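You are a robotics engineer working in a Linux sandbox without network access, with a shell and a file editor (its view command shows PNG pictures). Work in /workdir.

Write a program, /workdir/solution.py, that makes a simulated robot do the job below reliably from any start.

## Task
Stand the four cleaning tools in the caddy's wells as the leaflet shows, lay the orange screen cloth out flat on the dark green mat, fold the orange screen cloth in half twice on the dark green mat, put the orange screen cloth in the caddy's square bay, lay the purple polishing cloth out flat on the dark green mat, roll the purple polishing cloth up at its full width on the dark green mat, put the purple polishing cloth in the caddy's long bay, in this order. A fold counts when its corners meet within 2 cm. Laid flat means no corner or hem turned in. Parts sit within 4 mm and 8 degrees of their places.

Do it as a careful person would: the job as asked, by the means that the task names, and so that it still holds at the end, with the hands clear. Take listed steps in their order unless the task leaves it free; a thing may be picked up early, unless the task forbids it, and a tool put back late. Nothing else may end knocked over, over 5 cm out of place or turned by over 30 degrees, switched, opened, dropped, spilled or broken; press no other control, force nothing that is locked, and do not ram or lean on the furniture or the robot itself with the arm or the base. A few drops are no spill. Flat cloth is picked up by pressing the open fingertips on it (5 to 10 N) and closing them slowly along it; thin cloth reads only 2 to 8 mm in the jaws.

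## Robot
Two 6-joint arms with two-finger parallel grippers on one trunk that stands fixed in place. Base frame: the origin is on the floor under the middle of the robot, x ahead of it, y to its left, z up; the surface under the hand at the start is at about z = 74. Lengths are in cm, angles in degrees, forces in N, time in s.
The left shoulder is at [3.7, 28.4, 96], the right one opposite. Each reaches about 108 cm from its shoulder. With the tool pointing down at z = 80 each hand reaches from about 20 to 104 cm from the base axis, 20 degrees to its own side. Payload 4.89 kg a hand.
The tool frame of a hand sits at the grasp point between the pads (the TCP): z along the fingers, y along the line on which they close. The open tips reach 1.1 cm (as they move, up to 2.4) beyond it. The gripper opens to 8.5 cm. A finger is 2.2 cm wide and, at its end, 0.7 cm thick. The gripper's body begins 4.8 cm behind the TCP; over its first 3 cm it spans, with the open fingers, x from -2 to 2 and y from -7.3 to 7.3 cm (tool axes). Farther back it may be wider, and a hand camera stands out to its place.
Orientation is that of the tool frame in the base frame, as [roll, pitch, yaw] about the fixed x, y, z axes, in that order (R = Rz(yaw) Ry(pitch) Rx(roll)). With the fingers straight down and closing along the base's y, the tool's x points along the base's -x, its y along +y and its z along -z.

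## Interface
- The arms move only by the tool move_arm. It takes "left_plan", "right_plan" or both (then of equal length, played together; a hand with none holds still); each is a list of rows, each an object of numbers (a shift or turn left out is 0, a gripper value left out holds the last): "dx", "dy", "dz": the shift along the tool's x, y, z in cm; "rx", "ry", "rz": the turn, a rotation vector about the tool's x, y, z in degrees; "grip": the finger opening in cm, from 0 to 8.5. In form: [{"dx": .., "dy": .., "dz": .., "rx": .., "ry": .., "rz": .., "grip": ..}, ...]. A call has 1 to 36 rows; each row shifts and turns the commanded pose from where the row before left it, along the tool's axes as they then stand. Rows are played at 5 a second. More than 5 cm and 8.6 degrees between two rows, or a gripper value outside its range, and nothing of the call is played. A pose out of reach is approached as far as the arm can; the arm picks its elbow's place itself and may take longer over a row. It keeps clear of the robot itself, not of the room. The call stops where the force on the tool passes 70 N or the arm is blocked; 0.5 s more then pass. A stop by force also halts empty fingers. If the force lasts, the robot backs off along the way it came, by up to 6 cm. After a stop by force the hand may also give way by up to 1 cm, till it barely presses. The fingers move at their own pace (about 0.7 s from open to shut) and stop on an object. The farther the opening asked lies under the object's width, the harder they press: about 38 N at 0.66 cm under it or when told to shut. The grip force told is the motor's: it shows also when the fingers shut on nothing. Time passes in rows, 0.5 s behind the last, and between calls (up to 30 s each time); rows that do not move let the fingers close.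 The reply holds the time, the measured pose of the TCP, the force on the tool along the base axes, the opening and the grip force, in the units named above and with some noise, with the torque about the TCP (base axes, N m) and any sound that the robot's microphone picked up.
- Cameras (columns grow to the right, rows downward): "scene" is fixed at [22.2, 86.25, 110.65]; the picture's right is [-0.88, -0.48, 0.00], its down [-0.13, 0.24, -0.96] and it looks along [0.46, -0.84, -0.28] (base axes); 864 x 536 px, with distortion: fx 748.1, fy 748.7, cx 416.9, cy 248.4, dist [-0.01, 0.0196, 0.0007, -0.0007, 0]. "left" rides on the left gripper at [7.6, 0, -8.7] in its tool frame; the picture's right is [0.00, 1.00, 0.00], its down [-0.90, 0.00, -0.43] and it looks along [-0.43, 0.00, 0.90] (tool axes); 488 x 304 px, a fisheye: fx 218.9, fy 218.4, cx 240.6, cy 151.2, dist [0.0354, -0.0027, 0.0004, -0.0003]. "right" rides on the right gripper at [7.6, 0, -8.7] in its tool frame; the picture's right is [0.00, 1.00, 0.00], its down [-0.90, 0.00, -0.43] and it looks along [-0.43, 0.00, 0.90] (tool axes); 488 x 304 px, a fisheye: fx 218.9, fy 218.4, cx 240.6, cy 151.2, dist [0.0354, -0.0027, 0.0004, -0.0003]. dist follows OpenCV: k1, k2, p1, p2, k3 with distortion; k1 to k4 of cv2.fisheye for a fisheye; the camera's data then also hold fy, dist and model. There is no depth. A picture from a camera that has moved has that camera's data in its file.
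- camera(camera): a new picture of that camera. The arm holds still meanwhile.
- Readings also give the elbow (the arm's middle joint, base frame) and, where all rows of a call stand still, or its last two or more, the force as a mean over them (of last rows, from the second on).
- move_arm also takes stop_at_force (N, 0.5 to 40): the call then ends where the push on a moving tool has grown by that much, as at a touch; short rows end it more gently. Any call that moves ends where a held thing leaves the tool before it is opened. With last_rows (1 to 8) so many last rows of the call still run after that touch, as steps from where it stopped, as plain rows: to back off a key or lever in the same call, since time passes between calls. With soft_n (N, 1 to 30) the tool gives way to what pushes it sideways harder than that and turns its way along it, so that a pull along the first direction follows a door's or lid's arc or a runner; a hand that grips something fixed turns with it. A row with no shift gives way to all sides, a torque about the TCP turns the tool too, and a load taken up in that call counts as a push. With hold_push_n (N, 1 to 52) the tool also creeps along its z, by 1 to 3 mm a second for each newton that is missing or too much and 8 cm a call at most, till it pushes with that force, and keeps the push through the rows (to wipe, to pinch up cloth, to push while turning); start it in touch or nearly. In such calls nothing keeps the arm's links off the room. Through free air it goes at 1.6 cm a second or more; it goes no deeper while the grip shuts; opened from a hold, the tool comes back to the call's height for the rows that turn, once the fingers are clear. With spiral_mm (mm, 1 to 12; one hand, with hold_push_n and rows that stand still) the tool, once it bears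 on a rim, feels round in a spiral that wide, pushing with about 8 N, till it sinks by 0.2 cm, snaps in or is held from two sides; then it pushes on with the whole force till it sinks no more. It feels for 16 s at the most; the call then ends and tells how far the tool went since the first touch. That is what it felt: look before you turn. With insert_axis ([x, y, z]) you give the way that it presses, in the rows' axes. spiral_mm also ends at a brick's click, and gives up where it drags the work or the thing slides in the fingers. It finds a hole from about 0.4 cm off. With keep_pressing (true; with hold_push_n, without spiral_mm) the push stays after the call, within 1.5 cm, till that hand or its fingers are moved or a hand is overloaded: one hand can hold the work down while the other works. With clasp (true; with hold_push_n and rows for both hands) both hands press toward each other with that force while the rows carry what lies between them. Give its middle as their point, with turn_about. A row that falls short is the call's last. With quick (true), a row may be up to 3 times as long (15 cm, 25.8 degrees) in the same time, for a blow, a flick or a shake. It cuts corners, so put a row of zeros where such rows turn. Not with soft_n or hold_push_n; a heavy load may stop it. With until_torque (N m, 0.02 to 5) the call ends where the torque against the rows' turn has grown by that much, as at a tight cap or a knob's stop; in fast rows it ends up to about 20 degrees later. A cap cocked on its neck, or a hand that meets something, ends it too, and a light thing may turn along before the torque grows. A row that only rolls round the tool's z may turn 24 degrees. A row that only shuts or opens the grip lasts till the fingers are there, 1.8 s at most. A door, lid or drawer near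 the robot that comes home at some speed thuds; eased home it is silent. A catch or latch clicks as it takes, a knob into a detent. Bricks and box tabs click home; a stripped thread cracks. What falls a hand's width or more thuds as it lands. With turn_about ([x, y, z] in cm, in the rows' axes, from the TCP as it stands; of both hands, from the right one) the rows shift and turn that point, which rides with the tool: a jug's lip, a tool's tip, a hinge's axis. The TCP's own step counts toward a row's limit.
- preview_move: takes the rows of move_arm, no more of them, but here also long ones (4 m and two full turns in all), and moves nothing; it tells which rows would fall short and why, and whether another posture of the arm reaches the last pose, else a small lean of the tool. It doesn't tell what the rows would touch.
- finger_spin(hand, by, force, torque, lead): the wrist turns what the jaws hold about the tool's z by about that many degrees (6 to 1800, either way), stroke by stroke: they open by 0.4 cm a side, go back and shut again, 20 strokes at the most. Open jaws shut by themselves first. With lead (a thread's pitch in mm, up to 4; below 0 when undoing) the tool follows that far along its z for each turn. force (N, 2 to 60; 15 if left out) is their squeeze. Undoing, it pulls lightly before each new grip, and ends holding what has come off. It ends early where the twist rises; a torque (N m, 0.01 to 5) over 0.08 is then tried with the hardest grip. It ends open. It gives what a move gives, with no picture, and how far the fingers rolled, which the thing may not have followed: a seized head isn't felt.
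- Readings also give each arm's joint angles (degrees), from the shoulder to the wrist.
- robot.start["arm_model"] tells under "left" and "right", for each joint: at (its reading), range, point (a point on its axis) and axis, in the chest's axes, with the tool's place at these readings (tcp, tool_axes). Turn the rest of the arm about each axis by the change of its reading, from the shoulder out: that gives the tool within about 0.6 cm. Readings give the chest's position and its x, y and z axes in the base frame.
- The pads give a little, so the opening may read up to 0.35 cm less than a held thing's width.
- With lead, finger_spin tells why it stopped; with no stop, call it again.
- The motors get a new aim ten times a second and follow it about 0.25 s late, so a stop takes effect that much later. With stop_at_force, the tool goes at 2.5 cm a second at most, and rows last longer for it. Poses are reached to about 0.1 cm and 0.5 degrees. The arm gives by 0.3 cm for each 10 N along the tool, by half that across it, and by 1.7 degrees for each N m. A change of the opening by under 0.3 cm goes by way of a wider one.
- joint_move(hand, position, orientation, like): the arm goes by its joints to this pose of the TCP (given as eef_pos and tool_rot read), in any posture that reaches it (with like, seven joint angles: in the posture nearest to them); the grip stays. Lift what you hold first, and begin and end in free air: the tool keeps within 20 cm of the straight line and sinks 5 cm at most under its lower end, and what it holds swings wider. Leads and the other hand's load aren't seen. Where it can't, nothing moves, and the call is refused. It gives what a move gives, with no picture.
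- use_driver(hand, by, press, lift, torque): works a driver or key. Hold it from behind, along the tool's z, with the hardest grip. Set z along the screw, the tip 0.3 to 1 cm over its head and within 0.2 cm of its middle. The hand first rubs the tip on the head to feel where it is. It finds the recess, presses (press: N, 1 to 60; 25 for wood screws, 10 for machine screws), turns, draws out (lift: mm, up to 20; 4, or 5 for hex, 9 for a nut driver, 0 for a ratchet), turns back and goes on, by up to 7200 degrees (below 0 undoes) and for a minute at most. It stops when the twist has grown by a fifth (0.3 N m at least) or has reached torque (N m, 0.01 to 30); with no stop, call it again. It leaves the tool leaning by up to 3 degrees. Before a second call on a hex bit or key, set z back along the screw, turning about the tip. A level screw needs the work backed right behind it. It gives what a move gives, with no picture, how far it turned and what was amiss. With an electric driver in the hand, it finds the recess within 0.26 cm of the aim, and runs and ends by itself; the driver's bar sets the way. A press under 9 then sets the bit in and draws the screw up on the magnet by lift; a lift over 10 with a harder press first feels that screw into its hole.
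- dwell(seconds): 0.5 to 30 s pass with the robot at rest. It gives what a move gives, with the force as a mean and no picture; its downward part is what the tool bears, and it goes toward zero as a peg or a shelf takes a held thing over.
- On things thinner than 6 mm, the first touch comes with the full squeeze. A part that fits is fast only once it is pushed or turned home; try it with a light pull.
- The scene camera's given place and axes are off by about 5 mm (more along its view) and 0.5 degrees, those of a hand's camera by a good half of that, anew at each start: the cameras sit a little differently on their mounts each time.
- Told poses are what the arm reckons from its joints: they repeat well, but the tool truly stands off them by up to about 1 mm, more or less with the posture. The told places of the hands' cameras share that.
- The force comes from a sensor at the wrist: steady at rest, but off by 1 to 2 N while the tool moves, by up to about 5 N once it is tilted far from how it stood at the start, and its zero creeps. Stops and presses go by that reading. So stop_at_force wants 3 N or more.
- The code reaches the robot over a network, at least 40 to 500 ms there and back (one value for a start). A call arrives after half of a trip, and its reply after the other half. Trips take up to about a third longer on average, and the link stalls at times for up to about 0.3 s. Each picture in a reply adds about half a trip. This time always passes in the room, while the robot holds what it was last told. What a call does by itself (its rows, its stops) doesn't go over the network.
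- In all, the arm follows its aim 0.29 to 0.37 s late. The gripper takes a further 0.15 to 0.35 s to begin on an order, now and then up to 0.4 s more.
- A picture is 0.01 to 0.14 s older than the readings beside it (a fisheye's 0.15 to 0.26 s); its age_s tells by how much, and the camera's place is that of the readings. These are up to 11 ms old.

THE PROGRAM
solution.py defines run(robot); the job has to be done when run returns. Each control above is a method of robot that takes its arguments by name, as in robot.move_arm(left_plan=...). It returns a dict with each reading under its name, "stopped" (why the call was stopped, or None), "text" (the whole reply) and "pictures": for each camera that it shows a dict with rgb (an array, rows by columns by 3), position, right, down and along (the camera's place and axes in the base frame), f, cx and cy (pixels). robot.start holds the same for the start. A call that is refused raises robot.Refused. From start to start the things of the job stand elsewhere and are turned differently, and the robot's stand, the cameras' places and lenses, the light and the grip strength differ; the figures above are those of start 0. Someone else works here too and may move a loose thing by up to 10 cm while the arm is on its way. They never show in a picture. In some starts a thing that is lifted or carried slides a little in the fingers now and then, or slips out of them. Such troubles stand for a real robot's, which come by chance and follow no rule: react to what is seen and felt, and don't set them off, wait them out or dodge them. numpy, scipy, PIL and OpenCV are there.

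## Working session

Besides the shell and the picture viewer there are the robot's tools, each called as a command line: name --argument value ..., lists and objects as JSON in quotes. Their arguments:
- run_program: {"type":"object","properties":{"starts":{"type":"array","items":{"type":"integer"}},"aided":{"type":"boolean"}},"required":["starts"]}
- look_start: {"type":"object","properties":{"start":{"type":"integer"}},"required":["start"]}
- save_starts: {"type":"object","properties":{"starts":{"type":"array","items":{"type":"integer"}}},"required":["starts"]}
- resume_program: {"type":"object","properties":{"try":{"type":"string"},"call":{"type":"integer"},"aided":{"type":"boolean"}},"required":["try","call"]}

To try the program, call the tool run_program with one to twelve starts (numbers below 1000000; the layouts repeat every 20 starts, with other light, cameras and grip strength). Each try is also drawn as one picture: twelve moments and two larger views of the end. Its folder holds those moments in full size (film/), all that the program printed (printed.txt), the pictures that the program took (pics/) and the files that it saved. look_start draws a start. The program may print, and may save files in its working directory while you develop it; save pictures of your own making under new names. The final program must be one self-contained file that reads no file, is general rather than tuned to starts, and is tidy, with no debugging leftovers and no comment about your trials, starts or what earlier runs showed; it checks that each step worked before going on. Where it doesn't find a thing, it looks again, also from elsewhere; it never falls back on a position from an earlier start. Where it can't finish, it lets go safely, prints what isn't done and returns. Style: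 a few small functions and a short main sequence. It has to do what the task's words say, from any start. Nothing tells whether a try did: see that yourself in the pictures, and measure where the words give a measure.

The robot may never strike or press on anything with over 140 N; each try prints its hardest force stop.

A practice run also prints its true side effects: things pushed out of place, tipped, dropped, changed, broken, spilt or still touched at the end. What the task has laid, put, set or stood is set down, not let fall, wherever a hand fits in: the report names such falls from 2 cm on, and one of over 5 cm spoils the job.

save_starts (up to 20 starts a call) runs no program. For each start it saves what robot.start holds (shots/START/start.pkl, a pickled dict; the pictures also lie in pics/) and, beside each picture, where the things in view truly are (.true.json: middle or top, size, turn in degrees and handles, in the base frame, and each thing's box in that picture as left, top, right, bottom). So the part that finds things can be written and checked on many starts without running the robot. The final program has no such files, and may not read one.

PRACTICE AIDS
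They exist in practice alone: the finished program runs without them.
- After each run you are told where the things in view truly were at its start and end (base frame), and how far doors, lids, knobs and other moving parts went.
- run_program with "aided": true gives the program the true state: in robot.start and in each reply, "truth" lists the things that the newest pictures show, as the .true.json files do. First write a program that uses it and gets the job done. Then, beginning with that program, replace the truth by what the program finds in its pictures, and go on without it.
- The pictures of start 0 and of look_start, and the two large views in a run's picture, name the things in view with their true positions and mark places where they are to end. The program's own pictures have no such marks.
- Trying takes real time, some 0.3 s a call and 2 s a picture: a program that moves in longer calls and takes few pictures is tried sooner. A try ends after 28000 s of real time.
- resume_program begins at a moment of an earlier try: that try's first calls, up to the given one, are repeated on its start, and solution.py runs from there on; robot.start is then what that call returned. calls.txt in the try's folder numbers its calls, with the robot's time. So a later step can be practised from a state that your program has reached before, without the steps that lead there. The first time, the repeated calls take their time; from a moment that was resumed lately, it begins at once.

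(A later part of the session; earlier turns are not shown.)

View /workdir/v/a.png

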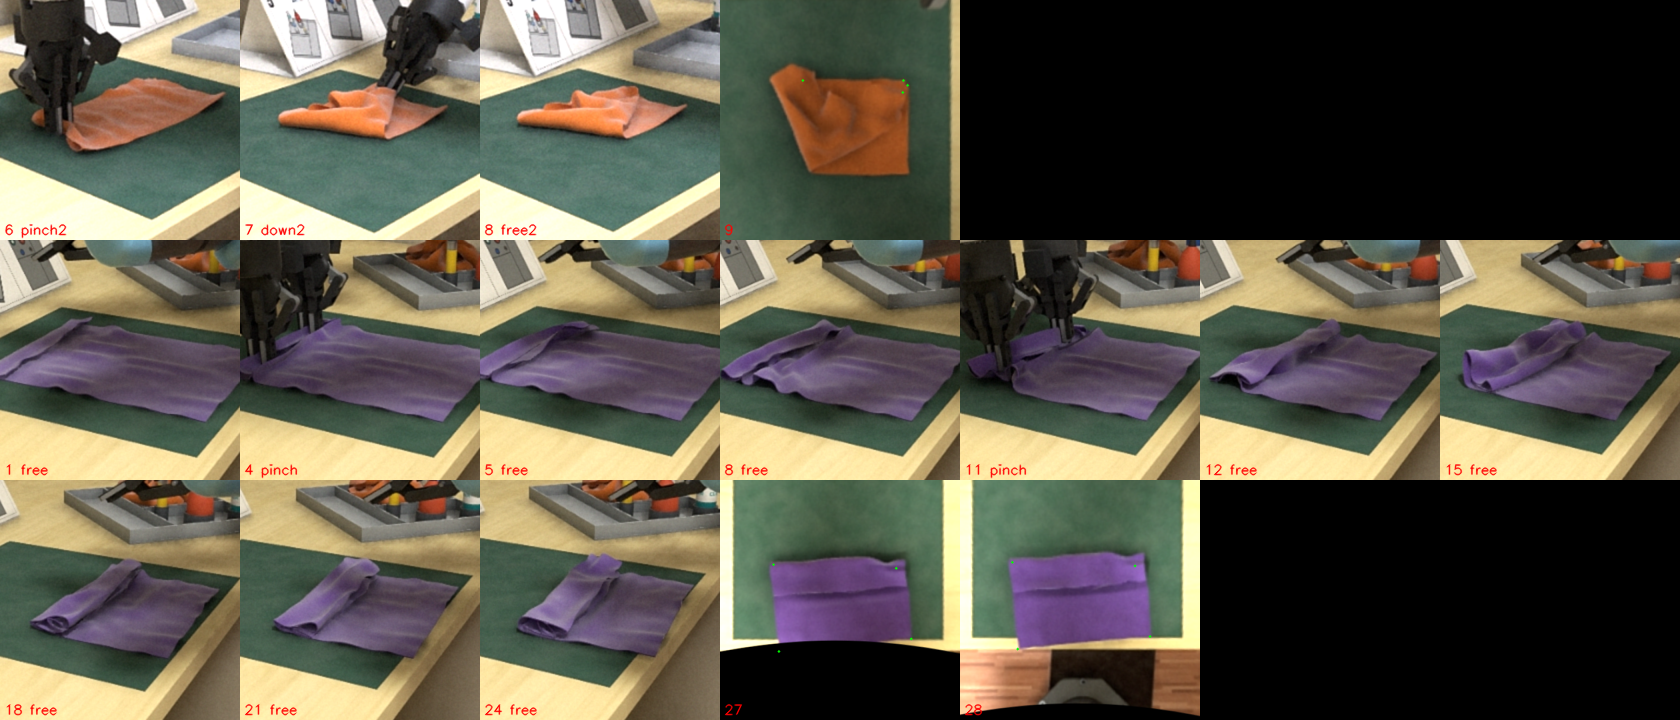

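```bash
cd /workdir && sed -n 1,45p src/30_caddy.py; sed -n 110,260p src/40_tools.py
```

```text
# ---------------------------------------------------------------- finding the caddy and the tools

CADDY_SIZE = np.array([25.9, 30.7])         # over the middles of its rims
RIM, WELL_RIM, FLOOR = TABLE + 2.7, TABLE + 3.4, TABLE + 0.4
DIVIDERS = [((4.55, -14.5), (4.55, 14.5)), ((-12.2, 2.55), (3.8, 2.55))]
SQUARE_BAY, LONG_BAY = (-4.2, -6.4), (8.75, 0.0)

# A tool's parts are turned shapes: a colour and (height, radius) pairs. It is held at the height hold.
Tool = namedtuple("Tool", "name colour parts hold width well")
TOOLS = [                                   # in the leaflet's order, with the wells that it shows
    Tool("swab tube", (218, 18, 0.3, 1.0, 0.2),
         [("white", [(0, 1.25), (7, 1.25)]), ("own", [(7, 1.32), (8.3, 1.32), (8.5, 1.15)])],
         7.3, 2.65, (-6.2, 5.4)),
    Tool("screen cleaner bottle", (179, 17, 0.35, 1.0, 0.18),
         [("own", [(0, 1.55), (0.4, 1.75), (3.6, 1.75)]), ("white", [(3.6, 1.77), (7.8, 1.77)]),
          ("own", [(7.8, 1.75), (8.3, 1.7), (9.2, 1.05), (9.5, 1.0)]), ("white", [(9.5, 1.1), (12.4, 1.1)])],
         8.3, 3.5, (-10.0, 12.4)),
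    Tool("keyboard brush", (47, 6, 0.6, 1.0, 0.25),
         [("own", [(0, 0.8), (0.3, 0.87), (7.2, 0.87)]), ("metal", [(7.2, 0.87), (8.7, 0.87)]),
          ("dark", [(8.7, 0.9), (11.4, 1.18), (12.1, 0.8)])],
         10.8, 2.3, (2.0, 5.4)),
    Tool("air blower", (10, 7, 0.6, 1.0, 0.15),
         [("own", [(0, 1.5), (0.7, 1.9), (2, 2.2), (3.5, 2.28), (5, 2.15), (6.3, 1.85), (7.4, 1.35), (8, 0.8)]),
          ("dark", [(8, 0.62), (12.6, 0.3)])],
         8.2, 3.9, (-2.0, 11.8)),
]
Stance = namedtuple("Stance", "foot axis")


def climb(score, start, steps, rounds=6):
    """The arguments near start for which score is highest, and that score."""
    best, steps = np.array(start, float), np.array(steps, float)
    top = score(best)
    for _ in range(rounds):
        for _ in range(8):
            before = top
            for step in np.vstack([np.diag(steps), -np.diag(steps)]):
                value = score(best + step)
                if value > top:
                    best, top = best + step, value
            if top == before:
                break
        steps /= 2
    return best, top

        yaw = abs(lean_and_yaw(pose.rot)[3])
        return min(room, 2.0) + 2 * min(reach, 0) - yaw / 200 - 9 * (yaw > 150), pose
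    return max(map(merit, range(0, 360, 10)), key=lambda option: option[0])


def plan_grasp(tool, stance, well, obstacles):
    """The right hand's pose to take a standing tool: upright if reach allows, else leaning."""
    options = []
    for lean in (0, -12, -24, -36, -45):
        merit, pose = best_turn("right", stance.foot + UP * tool.hold, facing(0, lean), tool.width + 2.4, obstacles)
        onward, _ = best_turn("right", at(well, FLOOR + tool.hold), pose.rot, tool.width + 1.2, obstacles)
        options.append((min(merit, onward) + lean / 30, pose))
    return max(options, key=lambda option: option[0])[1]


def holding(held, rot, foot):
    """The hand's pose that brings the foot of the held tool to a point."""
    return Pose(foot - rot.apply(held.foot), rot)


def let_go(rig, hand, opening):
    rig.grip(hand, opening, rows=3)
    rig.move({hand: reachable(hand, at(rig.pos(hand), max(rig.pos(hand)[2], TABLE + 17)), rig.rot(hand))})


def lift_tool(rig, tool, stance, grasp):
    """Comes down on a tool, grips and lifts it. Gives its stance in the tool frame, or None."""
    over = grasp.pos + UP * (length(tool) + 2.8 - tool.hold if stance.axis[2] else 5)
    travel(rig, {"right": grasp._replace(pos=over)}, TABLE + 16.5)
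    rig.move({"right": grasp}, stop_at_force=5)
    if dist(rig.pos("right"), grasp.pos) < 0.8:
        rig.grip("right", min(tool.width, 2 * girth(tool)) - 1.2, rows=4)
        back = rig.rot("right").inv()
        held = Stance(back.apply(stance.foot - rig.pos("right")) * [1, 0, 1], back.apply(stance.axis))
        say(rig, 'width', rig.width("right"))  #DEV
        if abs(rig.width("right") - tool.width) < 0.9:
            high = reachable("right", grasp.pos + UP * CARRY, grasp.rot)
            if not rig.move({"right": [Pose(grasp.pos + UP), high]}, speed=15):
                return held
    let_go(rig, "right", grasp.grip)
    return None


def after_sliding(rig, view, tool, held):
    """The held tool's stance in the tool frame as the hand's camera shows it, or None if it is gone."""
    pos, rot = rig.pos("right"), rig.rot("right")
    likeness = Likeness(tool, [view], pos)
    score, slide = max((likeness(Stance(pos + rot.apply(held.foot - s * held.axis), rot.apply(held.axis))), s)
                       for s in np.arange(-1, 6, 0.2))
    say(rig, 'slide', float(slide), float(score)) if abs(slide) > 0.5 or score < 0.55 else 0  #DEV
    if score < 0.25:
        return None
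    return held._replace(foot=held.foot - slide * held.axis) if slide > 0.7 else held


def take_tool(rig, tool, stance, well, obstacles):
    """Looks closely at a standing tool from two places and takes it, unless it has moved."""
    grasp = plan_grasp(tool, stance, well, obstacles)
    sideways = grasp.rot.apply([0, 1, 0])
    over = at(grasp.pos, TABLE + 16.5)
    aside = over + at(turned(sideways[:2], -90), 0) * 5 + sideways * np.copysign(7, sideways @ (rig.pos("right") - over))
    views = []
    for place in (aside, over):
        travel(rig, {"right": reachable("right", place, grasp.rot)._replace(grip=OPEN)}, TABLE + 16.5)
        views.append(rig.look("right"))
    (seen, score), (last, _) = spot_standing(tool, views), spot_standing(tool, views[1:])
    if score < 0.35 or not last or max(dist(seen.foot, stance.foot), 3 * dist(seen.foot, last.foot)) > 2:
        say(rig, 'moved?', float(score), seen and seen.foot, last and last.foot)  #DEV
        return None
    stance = sharpened(tool, views, seen)
    say(rig, tool.name, float(score), terr(rig, tool.name, stance.foot))  #DEV
    return lift_tool(rig, tool, stance, grasp._replace(pos=stance.foot + UP * tool.hold))


def insert_tool(rig, tool, held, caddy, obstacles):
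    """Carries the held tool to its well and lowers it in. Gives the caddy's frame as last seen."""
    for _ in range(4):
        seat = at(placed(caddy, tool.well), FLOOR + tool.hold)
        rot = best_turn("right", seat, rig.rot("right"), tool.width + 1.2, obstacles)[1].rot
        rot = Rotation.align_vectors([UP], [rot.apply(held.axis)])[0] * rot
        held = after_sliding(rig, rig.look("right"), tool, held)
        if not held or travel(rig, {"right": reachable("right", *holding(held, rot, at(caddy.centre, TABLE + CARRY))[:2])},
                              TABLE + CARRY - rot.apply(held.foot)[2]):
            break
        view = rig.look("right")
        caddy, held = spot_caddy(view, caddy.centre) or caddy, after_sliding(rig, view, tool, held)
        well = placed(caddy, tool.well)
        if not held or rig.move({"right": [holding(held, rot, at(well, z)) for z in (TABLE + CARRY, WELL_RIM + 3)]}):
            break
        again, share = fit_rims(rig.look("right"), caddy)
        say(rig, 'over well', placed(again, tool.well) - well, float(share), terr(rig, tool.name, well))  #DEV
        if share > 0.4 and dist(placed(again, tool.well), well) < 0.4:
            mouth, bottom = (holding(held, rot, at(well, z)) for z in (WELL_RIM + 0.5, FLOOR - 0.5))
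            rig.move({"right": [mouth, bottom]}, speed=2.2, stop_at_force=4)
            say(rig, 'down', rig.pos("right") - bottom.pos)  #DEV
            if rig.pos("right")[2] > bottom.pos[2] + 0.85 and rig.width("right") > tool.width - 0.9:
                rig.still("right", 3, hold_push_n=8, spiral_mm=4, insert_axis=rot.inv().apply(-UP).tolist())
                say(rig, 'spiral', rig.pos("right") - bottom.pos)  #DEV
            break
    else:
        set_tool_down(rig, tool, held, rig.rot("right"), standing(placed(caddy, SQUARE_BAY), FLOOR))
    let_go(rig, "right", tool.width + 1.2)
    return caddy


def seated(rig, tool, caddy):
    """Looks whether a tool stands on the floor of its well. Gives that and the caddy's frame."""
    for yaw in (0, 60, -60):
        view = look_from(rig, "right", placed(caddy, tool.well) - heading(yaw) * 3, 19, yaw, 0)
        caddy = spot_caddy(view, caddy.centre) or caddy
        well = placed(caddy, tool.well)
        likeness = Likeness(above(tool, WELL_RIM - FLOOR), [view], at(well, FLOOR + 7))
        score, rise = max((likeness(standing(well, FLOOR + z)), z) for z in (0, 1.5, 3))
        say(rig, 'seated', float(score), rise, terr(rig, tool.name, well))  #DEV
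        if score > 0.3 and rise == 0:
            return True, caddy
    return False, caddy


def set_tool_down(rig, tool, held, rot, stance):
    pose = holding(held, rot, stance.foot)
    if not travel(rig, {"right": Pose(pose.pos + UP * 3, rot)}):
        rig.move({"right": Pose(pose.pos - UP, rot)}, speed=2, stop_at_force=4)
    let_go(rig, "right", 2 * girth(tool) + 2.5)


def raise_fallen(rig, tool, stance, mat, obstacles):
    """Stands a fallen tool up on a free spot; if it lies badly for that, lays it down better first."""
    spots = grid(mat.centre - [4, 4], 10, 2).reshape(-1, 2)
    spot = max(spots, key=lambda p: min(dist(p, obstacles[:, :2]).min(), 17) - dist(p, (6, -42)) / 20)
    direction, opening = bearing(stance.axis), 2 * girth(tool) + 2.6
    grasp = Pose(at(stance.foot + stance.axis * (5 if girth(tool) > 2 else 6.5), TABLE + 2.7), facing(direction, 45), opening)
    easy = min(spare_reach("right", grasp.pos + UP * rise, grasp.rot) for rise in (0, CARRY)) > 0
    if easy and abs(direction) < 150 and clearance(grasp, obstacles) > 0.5:
        rot, goal = best_turn("right", at(spot, TABLE + 7), facing(0, -45), opening, obstacles)[1].rot, standing(spot)
    else:
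        grasp = Pose(at(stance.foot + stance.axis * 4.5, TABLE + 2.6), facing(wrap(direction, 180)), opening)
        rot, goal = facing(wrap(direction, 180) - direction - 115), lying(tool, spot, -115)
    say(rig, 'fallen', tool.name, stance.foot, float(direction), goal.axis, terr(rig, tool.name, stance.foot + stance.axis * length(tool) / 2))  #DEV
    held = lift_tool(rig, tool, stance, grasp)
    if held:
        set_tool_down(rig, tool, held, rot, goal)


def find_tool(rig, tool, mat, near):
    """A tool's stance, from pairs of views: round where it was, then over the rest of the table."""
    for place in (near, *(mat.centre + shift for shift in ((0, -22), (0, -50), (0, 5), (18, -8)))):
        stance = None
        for _ in range(2):
            stance = spot_tool(tool, [look_from(rig, "right", place[:2] + [2, side], 22) for side in (-7, 7)])
            if not stance or dist(stance.foot[:2], place[:2]) < 13:
```

```bash
cd /workdir && ls && wc -l src/* && cat src/10_core.py src/20_view.py
```

```text
b.sh
big.py
dev.py
ex.py
fake.py
hang.py
pics
pin.py
runs
seq.py
seq2.py
shots
solution.py
src
st.py
start0
t1.py
t2.py
tr.py
two.sh
v
var.py
  156 src/10_core.py
  179 src/20_view.py
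  213 src/30_caddy.py
  287 src/40_tools.py
   97 src/50_cloth.py
  310 src/60_flat.py
   17 src/70_fold.py
   33 src/base0.py
   45 src/dbg.py
   19 src/main_p.py
   66 src/main_t.py
    2 src/state.py
 1424 total
"""Packs the cleaning caddy: four tools in their wells, one cloth folded, one rolled.

Lengths are in cm and angles in degrees, in the robot's base frame unless said otherwise.
"""
from collections import namedtuple

import cv2
import numpy as np
from scipy import ndimage
from scipy.optimize import least_squares
from scipy.spatial.transform import Rotation

HANDS = ("left", "right")
SIDE = {"left": 1, "right": -1}
BASE = {"left": (6.0, 42.0), "right": (6.0, -42.0)}      # where each arm's first axis stands
TABLE = 74.0
TRAVEL = TABLE + 22          # a height of the TCP that clears all that stands on the table
OPEN = 8.5
UP = np.array([0.0, 0.0, 1.0])


class Failed(Exception):
    """A step could not be done."""


# ---------------------------------------------------------------- geometry

def unit(v):
    return np.asarray(v, float) / (np.linalg.norm(v) + 1e-9)


def dist(a, b):
    return np.linalg.norm(np.subtract(a, b), axis=-1)


def heading(angle):
    return np.array([np.cos(np.radians(angle)), np.sin(np.radians(angle))])


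def bearing(v):
    return np.degrees(np.arctan2(v[1], v[0]))


def wrap(angle, period=360):
    return (angle + period / 2) % period - period / 2


def turned(xy, angle):
    c, s = heading(angle)
    return np.asarray(xy, float) @ np.array([[c, s], [-s, c]])


def at(xy, z):
    """Points of the plane, lifted to the height z."""
    xy = np.asarray(xy, float)[..., :2]
    return np.concatenate([xy, np.broadcast_to(z, xy.shape[:-1])[..., None]], -1)


# ---------------------------------------------------------------- arms

DOWN = Rotation.from_euler("y", 180, degrees=True)
Pose = namedtuple("Pose", "pos rot grip", defaults=(None, None, None))


def leaning(towards, angle):
    """The turn that tips what is upright towards a level direction."""
    return Rotation.from_rotvec(np.cross(UP, at(unit(towards), 0)) * angle, degrees=True)


def facing(yaw=0.0, lean=0.0):
    """Fingers down and camera looking along yaw, the wrist leaning that way by lean."""
    return leaning(heading(yaw), lean) * Rotation.from_euler("z", yaw, degrees=True) * DOWN


def lean_and_yaw(rot):
    q = (rot * DOWN.inv()).as_quat()
    yaw = wrap(2 * np.degrees(np.arctan2(q[2], q[3])))
    return np.append((rot * facing(yaw).inv()).as_rotvec(degrees=True), yaw)


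class Rig:
    """The robot, moved by poses in the base frame."""

    def __init__(self, robot):
        self.robot, self.state, self.settled = robot, robot.start, False
        self.mount = {hand: np.zeros(6) for hand in HANDS}
        self.asked = {hand: self.width(hand) if self.state[hand + "_grip_force"] < 5 else 0.0 for hand in HANDS}

    def pos(self, hand):
        return np.array(self.state[hand + "_eef_pos"], float)

    def rot(self, hand):
        return Rotation.from_euler("xyz", self.state[hand + "_tool_rot"], degrees=True)

    def width(self, hand):
        return self.state[hand + "_grip_width"]

    def force(self, hand):
        return np.array(self.state.get(hand + "_mean force", self.state[hand + "_contact_force"]), float)

    def settle(self):
        if not self.settled:
            self.state, self.settled = self.robot.dwell(seconds=0.5), True

    def look(self, hand):
        self.settle()
        picture = self.robot.camera(camera=hand)["pictures"][hand]
        return View(picture, self.mount[hand], Pose(self.pos(hand), self.rot(hand), self.width(hand)))

    def rows(self, paths, speed):
        """Rows that take the hands through their poses in step; a wrist never turns round the back."""
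        now = {h: (self.pos(h), lean_and_yaw(self.rot(h)), self.asked[h]) for h in paths}
        rows = {h: [] for h in paths}
        for poses in zip(*paths.values()):
            goal = {h: (now[h][0] if p.pos is None else np.asarray(p.pos, float),
                        now[h][1] if p.rot is None else lean_and_yaw(p.rot),
                        now[h][2] if p.grip is None else p.grip) for h, p in zip(paths, poses)}
            count = int(max(max(dist(now[h][0], goal[h][0]) * 5 / speed,
                                (dist(now[h][1][:3], goal[h][1][:3]) + abs(now[h][1][3] - goal[h][1][3])) / 8.5)
                            for h in paths)) + 1
            for h in paths:
                places, angles, grips = (np.linspace(a, b, count + 1) for a, b in zip(now[h], goal[h]))
                rots = [Rotation.from_rotvec(a[:3], degrees=True) * facing(a[3]) for a in angles]
                for i in range(count):
                    back = rots[i].inv()
                    step = [*back.apply(places[i + 1] - places[i]), *(back * rots[i + 1]).as_rotvec(degrees=True),
                            np.clip(grips[i + 1], 0, OPEN)]
                    rows[h].append(dict(zip(("dx", "dy", "dz", "rx", "ry", "rz", "grip"), map(float, step))))
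            now = goal
        return rows

    def play(self, rows, **options):
        """Plays rows for the named hands. Tells why it stopped, if it did."""
        for first in range(0, len(next(iter(rows.values()))), 36):
            part = {h: r[first:first + 36] for h, r in rows.items()}
            self.state = self.robot.move_arm(**{h + "_plan": r for h, r in part.items()}, **options)
            self.settled = False
            self.asked.update({h: row["grip"] for h in part for row in part[h] if "grip" in row})
            if self.state["stopped"]:
                break
        return self.state["stopped"]

    def move(self, paths, speed=24.0, **options):
        """Takes each named hand through its pose or list of poses."""
        return self.play(self.rows({h: [p] if isinstance(p, Pose) else p for h, p in paths.items()}, speed), **options)

    def grip(self, hands, opening, rows, **options):
        """Brings the fingers of one hand, or of several, to an opening over so many rows."""
        hands = [hands] if hands in HANDS else hands
        return self.play({h: [{"grip": float(g)} for g in np.linspace(min(self.width(h), OPEN), opening, rows + 1)[1:]]
                          for h in hands}, **options)

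    def still(self, hand, rows, **options):
        return self.play({hand: [{}] * rows}, **options)


# ---------------------------------------------------------------- pictures

WOOD = np.array([200.0, 178.0, 122.0])      # pictures are balanced so that the table has this colour


def tip_reach(opening):
    """How far the fingertips reach beyond the TCP."""
    return np.interp(opening, [0, 2, 4, 6, 8.5], [2.4, 2.35, 2.15, 1.8, 1.1])


def sample(image, pixels):
    """The image's values at sub-pixel places; zero outside it."""
    pixels = np.asarray(pixels, np.float32)
    flat = pixels.reshape(-1, 2)
    padded = np.resize(flat, (len(flat) // 1024 + 1, 1024, 2))
    values = cv2.remap(image.astype(np.float32), padded, None, cv2.INTER_LINEAR)
    return values.reshape(-1, *image.shape[2:])[:len(flat)].reshape(pixels.shape[:-1] + image.shape[2:])


def grown(mask, radius):
    """The mask widened by so many pixels, or narrowed if that is negative."""
    disc = cv2.getStructuringElement(cv2.MORPH_ELLIPSE, (2 * int(abs(radius)) + 1,) * 2)
    return (cv2.dilate if radius > 0 else cv2.erode)(mask.astype(np.uint8), disc) > 0


def largest(mask):
    labels, count = ndimage.label(mask)
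    return labels == 1 + np.argmax(np.bincount(labels.ravel())[1:]) if count else mask


class View:
    """A picture of a hand's camera; mount is the camera's shift and turn from its told place."""

    def __init__(self, picture, mount, hand_pose):
        self.picture, self.hand_pose = picture, hand_pose
        self.centre = np.array([picture["cx"], picture["cy"]])
        self.focal = np.array([picture["f"], picture["fy"]])
        self.remount(mount)
        self.free = self.unhidden()
        self.balance(np.ones(3))
        wood = self.colour(45, 13, 0.2, 0.6, 0.3)
        if wood.sum() > 1500:
            self.balance(WOOD / np.median(self.rgb[wood], 0))

    def remount(self, mount):
        axes = np.array([self.picture[k] for k in ("right", "down", "along")], float)
        self.eye = np.array(self.picture["position"], float) + mount[:3] @ axes
        self.axes = Rotation.from_rotvec(mount[3:], degrees=True).as_matrix() @ axes

    def balance(self, gains):
        self.rgb = (self.picture["rgb"] * gains).astype(np.float32)
        hsv = cv2.cvtColor(cv2.GaussianBlur(self.rgb, (0, 0), 0.6) / 255, cv2.COLOR_RGB2HSV)
        self.hue, self.sat, self.val = cv2.split(hsv)

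    def colour(self, hue, spread, min_sat, max_sat=1.0, min_val=0.06, max_val=9.0):
        return (self.free & (abs(wrap(self.hue - hue)) <= spread) & (self.sat >= min_sat) & (self.sat <= max_sat)
                & (self.val >= min_val) & (self.val <= max_val))

    def unhidden(self):
        """Where the picture shows the room, not the gripper or the lens's rim."""
        pos, rot, opening = self.hand_pose
        gap, tip = opening / 2 - 0.1, tip_reach(opening) + 0.1
        hidden = np.zeros(self.picture["rgb"].shape[:2], np.uint8)
        finger = [(1.25, gap, tip), (1.25, gap + 1.5, tip), (1.25, gap, tip - 4), (1.25, gap + 1.9, tip - 4)]
        links = [(1.7, gap, tip - 3.8), (1.7, gap + 3.3, tip - 4.2), (2.1, 0.6, -7), (2.1, gap + 3.6, -8)]
        body = [(3.2, 0, -5.7), (3.2, 4, -5.7), (1, 0, -5.7), (1, 4, -5.7), (4, 0, -9), (4, 4, -9)]
        for part in (finger, links, body):
            for side in (1, -1):
                corners = np.vstack([np.multiply(part, (1, side, 1)), np.multiply(part, (-1, side, 1))])
                outline = cv2.convexHull(self.pixels(pos + rot.apply(corners)).astype(np.int32))
                cv2.fillConvexPoly(hidden, outline, 1)
        rows, columns = np.indices(hidden.shape)
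        return (hidden == 0) & (np.hypot(columns - self.centre[0], rows - self.centre[1]) < 1.12 * self.focal[0])

    def bent(self, angle):
        return angle * np.polyval([*self.picture["dist"][3::-1], 1.0], angle * angle)

    def pixels(self, points):
        q = (np.asarray(points, float) - self.eye) @ self.axes.T
        off = np.hypot(q[..., 0], q[..., 1]) + 1e-9
        return self.centre + self.focal * q[..., :2] * (self.bent(np.arctan2(off, q[..., 2])) / off)[..., None]

    def rays(self, pixels):
        q = (np.asarray(pixels, float) - self.centre) / self.focal
        off = np.linalg.norm(q, axis=-1) + 1e-9
        angles = np.linspace(0, 1.6, 400)
        angle = np.interp(off, self.bent(angles), angles)
        return at(q * (np.sin(angle) / off)[..., None], np.cos(angle)) @ self.axes

    def on_plane(self, pixels, z=TABLE):
        rays = self.rays(pixels)
        return self.eye[:2] + rays[..., :2] * ((z - self.eye[2]) / np.minimum(rays[..., 2], -0.05))[..., None]

    def patch(self, mask, z=TABLE):
        """The places, at the height z, of a mask's pixels."""
        return self.on_plane(np.argwhere(mask)[:, ::-1], z)

    def across(self, points, normals, reach):
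        """Lines of pixels, four to a pixel, through level edges and along their normals."""
        middle = self.pixels(points)
        along = self.pixels(points + at(turned(normals, 90), 0) * 0.1) - middle
        out = turned(along, 90) / np.linalg.norm(along, axis=-1, keepdims=True)
        out *= np.sign(np.sum(out * (self.pixels(points + at(normals, 0) * 0.1) - middle), -1, keepdims=True))
        return middle[:, None] + out[:, None] * np.linspace(-reach, reach, 8 * reach + 1)[:, None]


# ---------------------------------------------------------------- the mat and the cameras' mounts

Frame = namedtuple("Frame", "centre yaw")


def placed(frame, xy):
    return frame.centre + turned(xy, frame.yaw)


def within(frame, xy):
    return turned(np.asarray(xy)[..., :2] - frame.centre, -frame.yaw)


def green(view):
    return view.colour(145, 40, 0.17, 0.7, 0.08, 0.6)


def wooden(view):
    return view.colour(43, 10, 0.25, 0.6, 0.3)


def outline(size, step):
    """Points round a rectangle, with their outward normals."""
    points, normals = [], []
    for normal in np.array([(1, 0), (0, 1), (-1, 0), (0, -1)]):
        half = abs(normal[::-1] @ size) / 2 - 0.6
        for s in np.arange(-half, half, step):
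            points.append(normal * size / 2 + normal[::-1] * s)
            normals.append(normal)
    return np.array(points), np.array(normals, float)


def spot_mat(view):
    """The mat's rough frame and size, or None if this view doesn't show all of it."""
    points = view.patch(largest(grown(grown(green(view), -2), 2)))
    if len(points) < 3000:
        return None
    centre, size, yaw = cv2.minAreaRect(points.astype(np.float32))
    size = np.array(size if abs(wrap(yaw, 180)) < 45 else size[::-1])
    return (Frame(np.array(centre), wrap(yaw, 90)), size) if 35 < size.min() and size.max() < 42 else None


def mat_edge(view, mat, size):
    """Pixels on the border between mat and table."""
    points, normals = outline(size, 0.5)
    lines = view.across(at(placed(mat, points), TABLE), turned(normals, mat.yaw), 12)
    red = sample(view.rgb[..., 0], lines)
    dark, light = red[:, :12].mean(1, keepdims=True), red[:, -12:].mean(1, keepdims=True)
    share = np.clip(((light - red) / (light - dark + 1e-3) - 0.3) / 0.4, 0, 1).mean(1, keepdims=True)
    is_mat, is_wood = sample(green(view), lines), sample(wooden(view), lines)
    clean = (is_mat[:, :12].mean(1) > 0.8) & (is_wood[:, -12:].mean(1) > 0.8) & ((is_mat + is_wood).mean(1) > 0.8)
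    return (lines[:, 0] + share * (lines[:, -1] - lines[:, 0]))[clean]


def calibrate(views, mat, size):
    """The mounts with which the mat's edges agree in the views of both hands, and the mat's frame and size."""
    shots = [(k, view, mat_edge(view, mat, size + 0.8)) for k, hand in enumerate(HANDS) for view in views[hand]]

    def misses(p):
        mounts, glare, frame, extent = p[:12].reshape(2, 6), p[12:14], Frame(p[14:16], p[16]), p[17:]
        result = [0.2 * p[:14]]
        for k, view, edge in shots:
            view.remount(mounts[k])
            points = at(view.on_plane(edge), TABLE)
            pixel = dist(points, view.eye) / view.focal[0]
            result.append((abs(within(frame, points)) - extent / 2).max(1) + glare[k] * pixel)
        return np.concatenate(result)

    fit = least_squares(misses, [0] * 14 + [*mat.centre, mat.yaw, *size], loss="soft_l1", f_scale=0.05).x
    misses(fit)
    return dict(zip(HANDS, fit[:12].reshape(2, 6))), Frame(fit[14:16], fit[16]), fit[17:]
```

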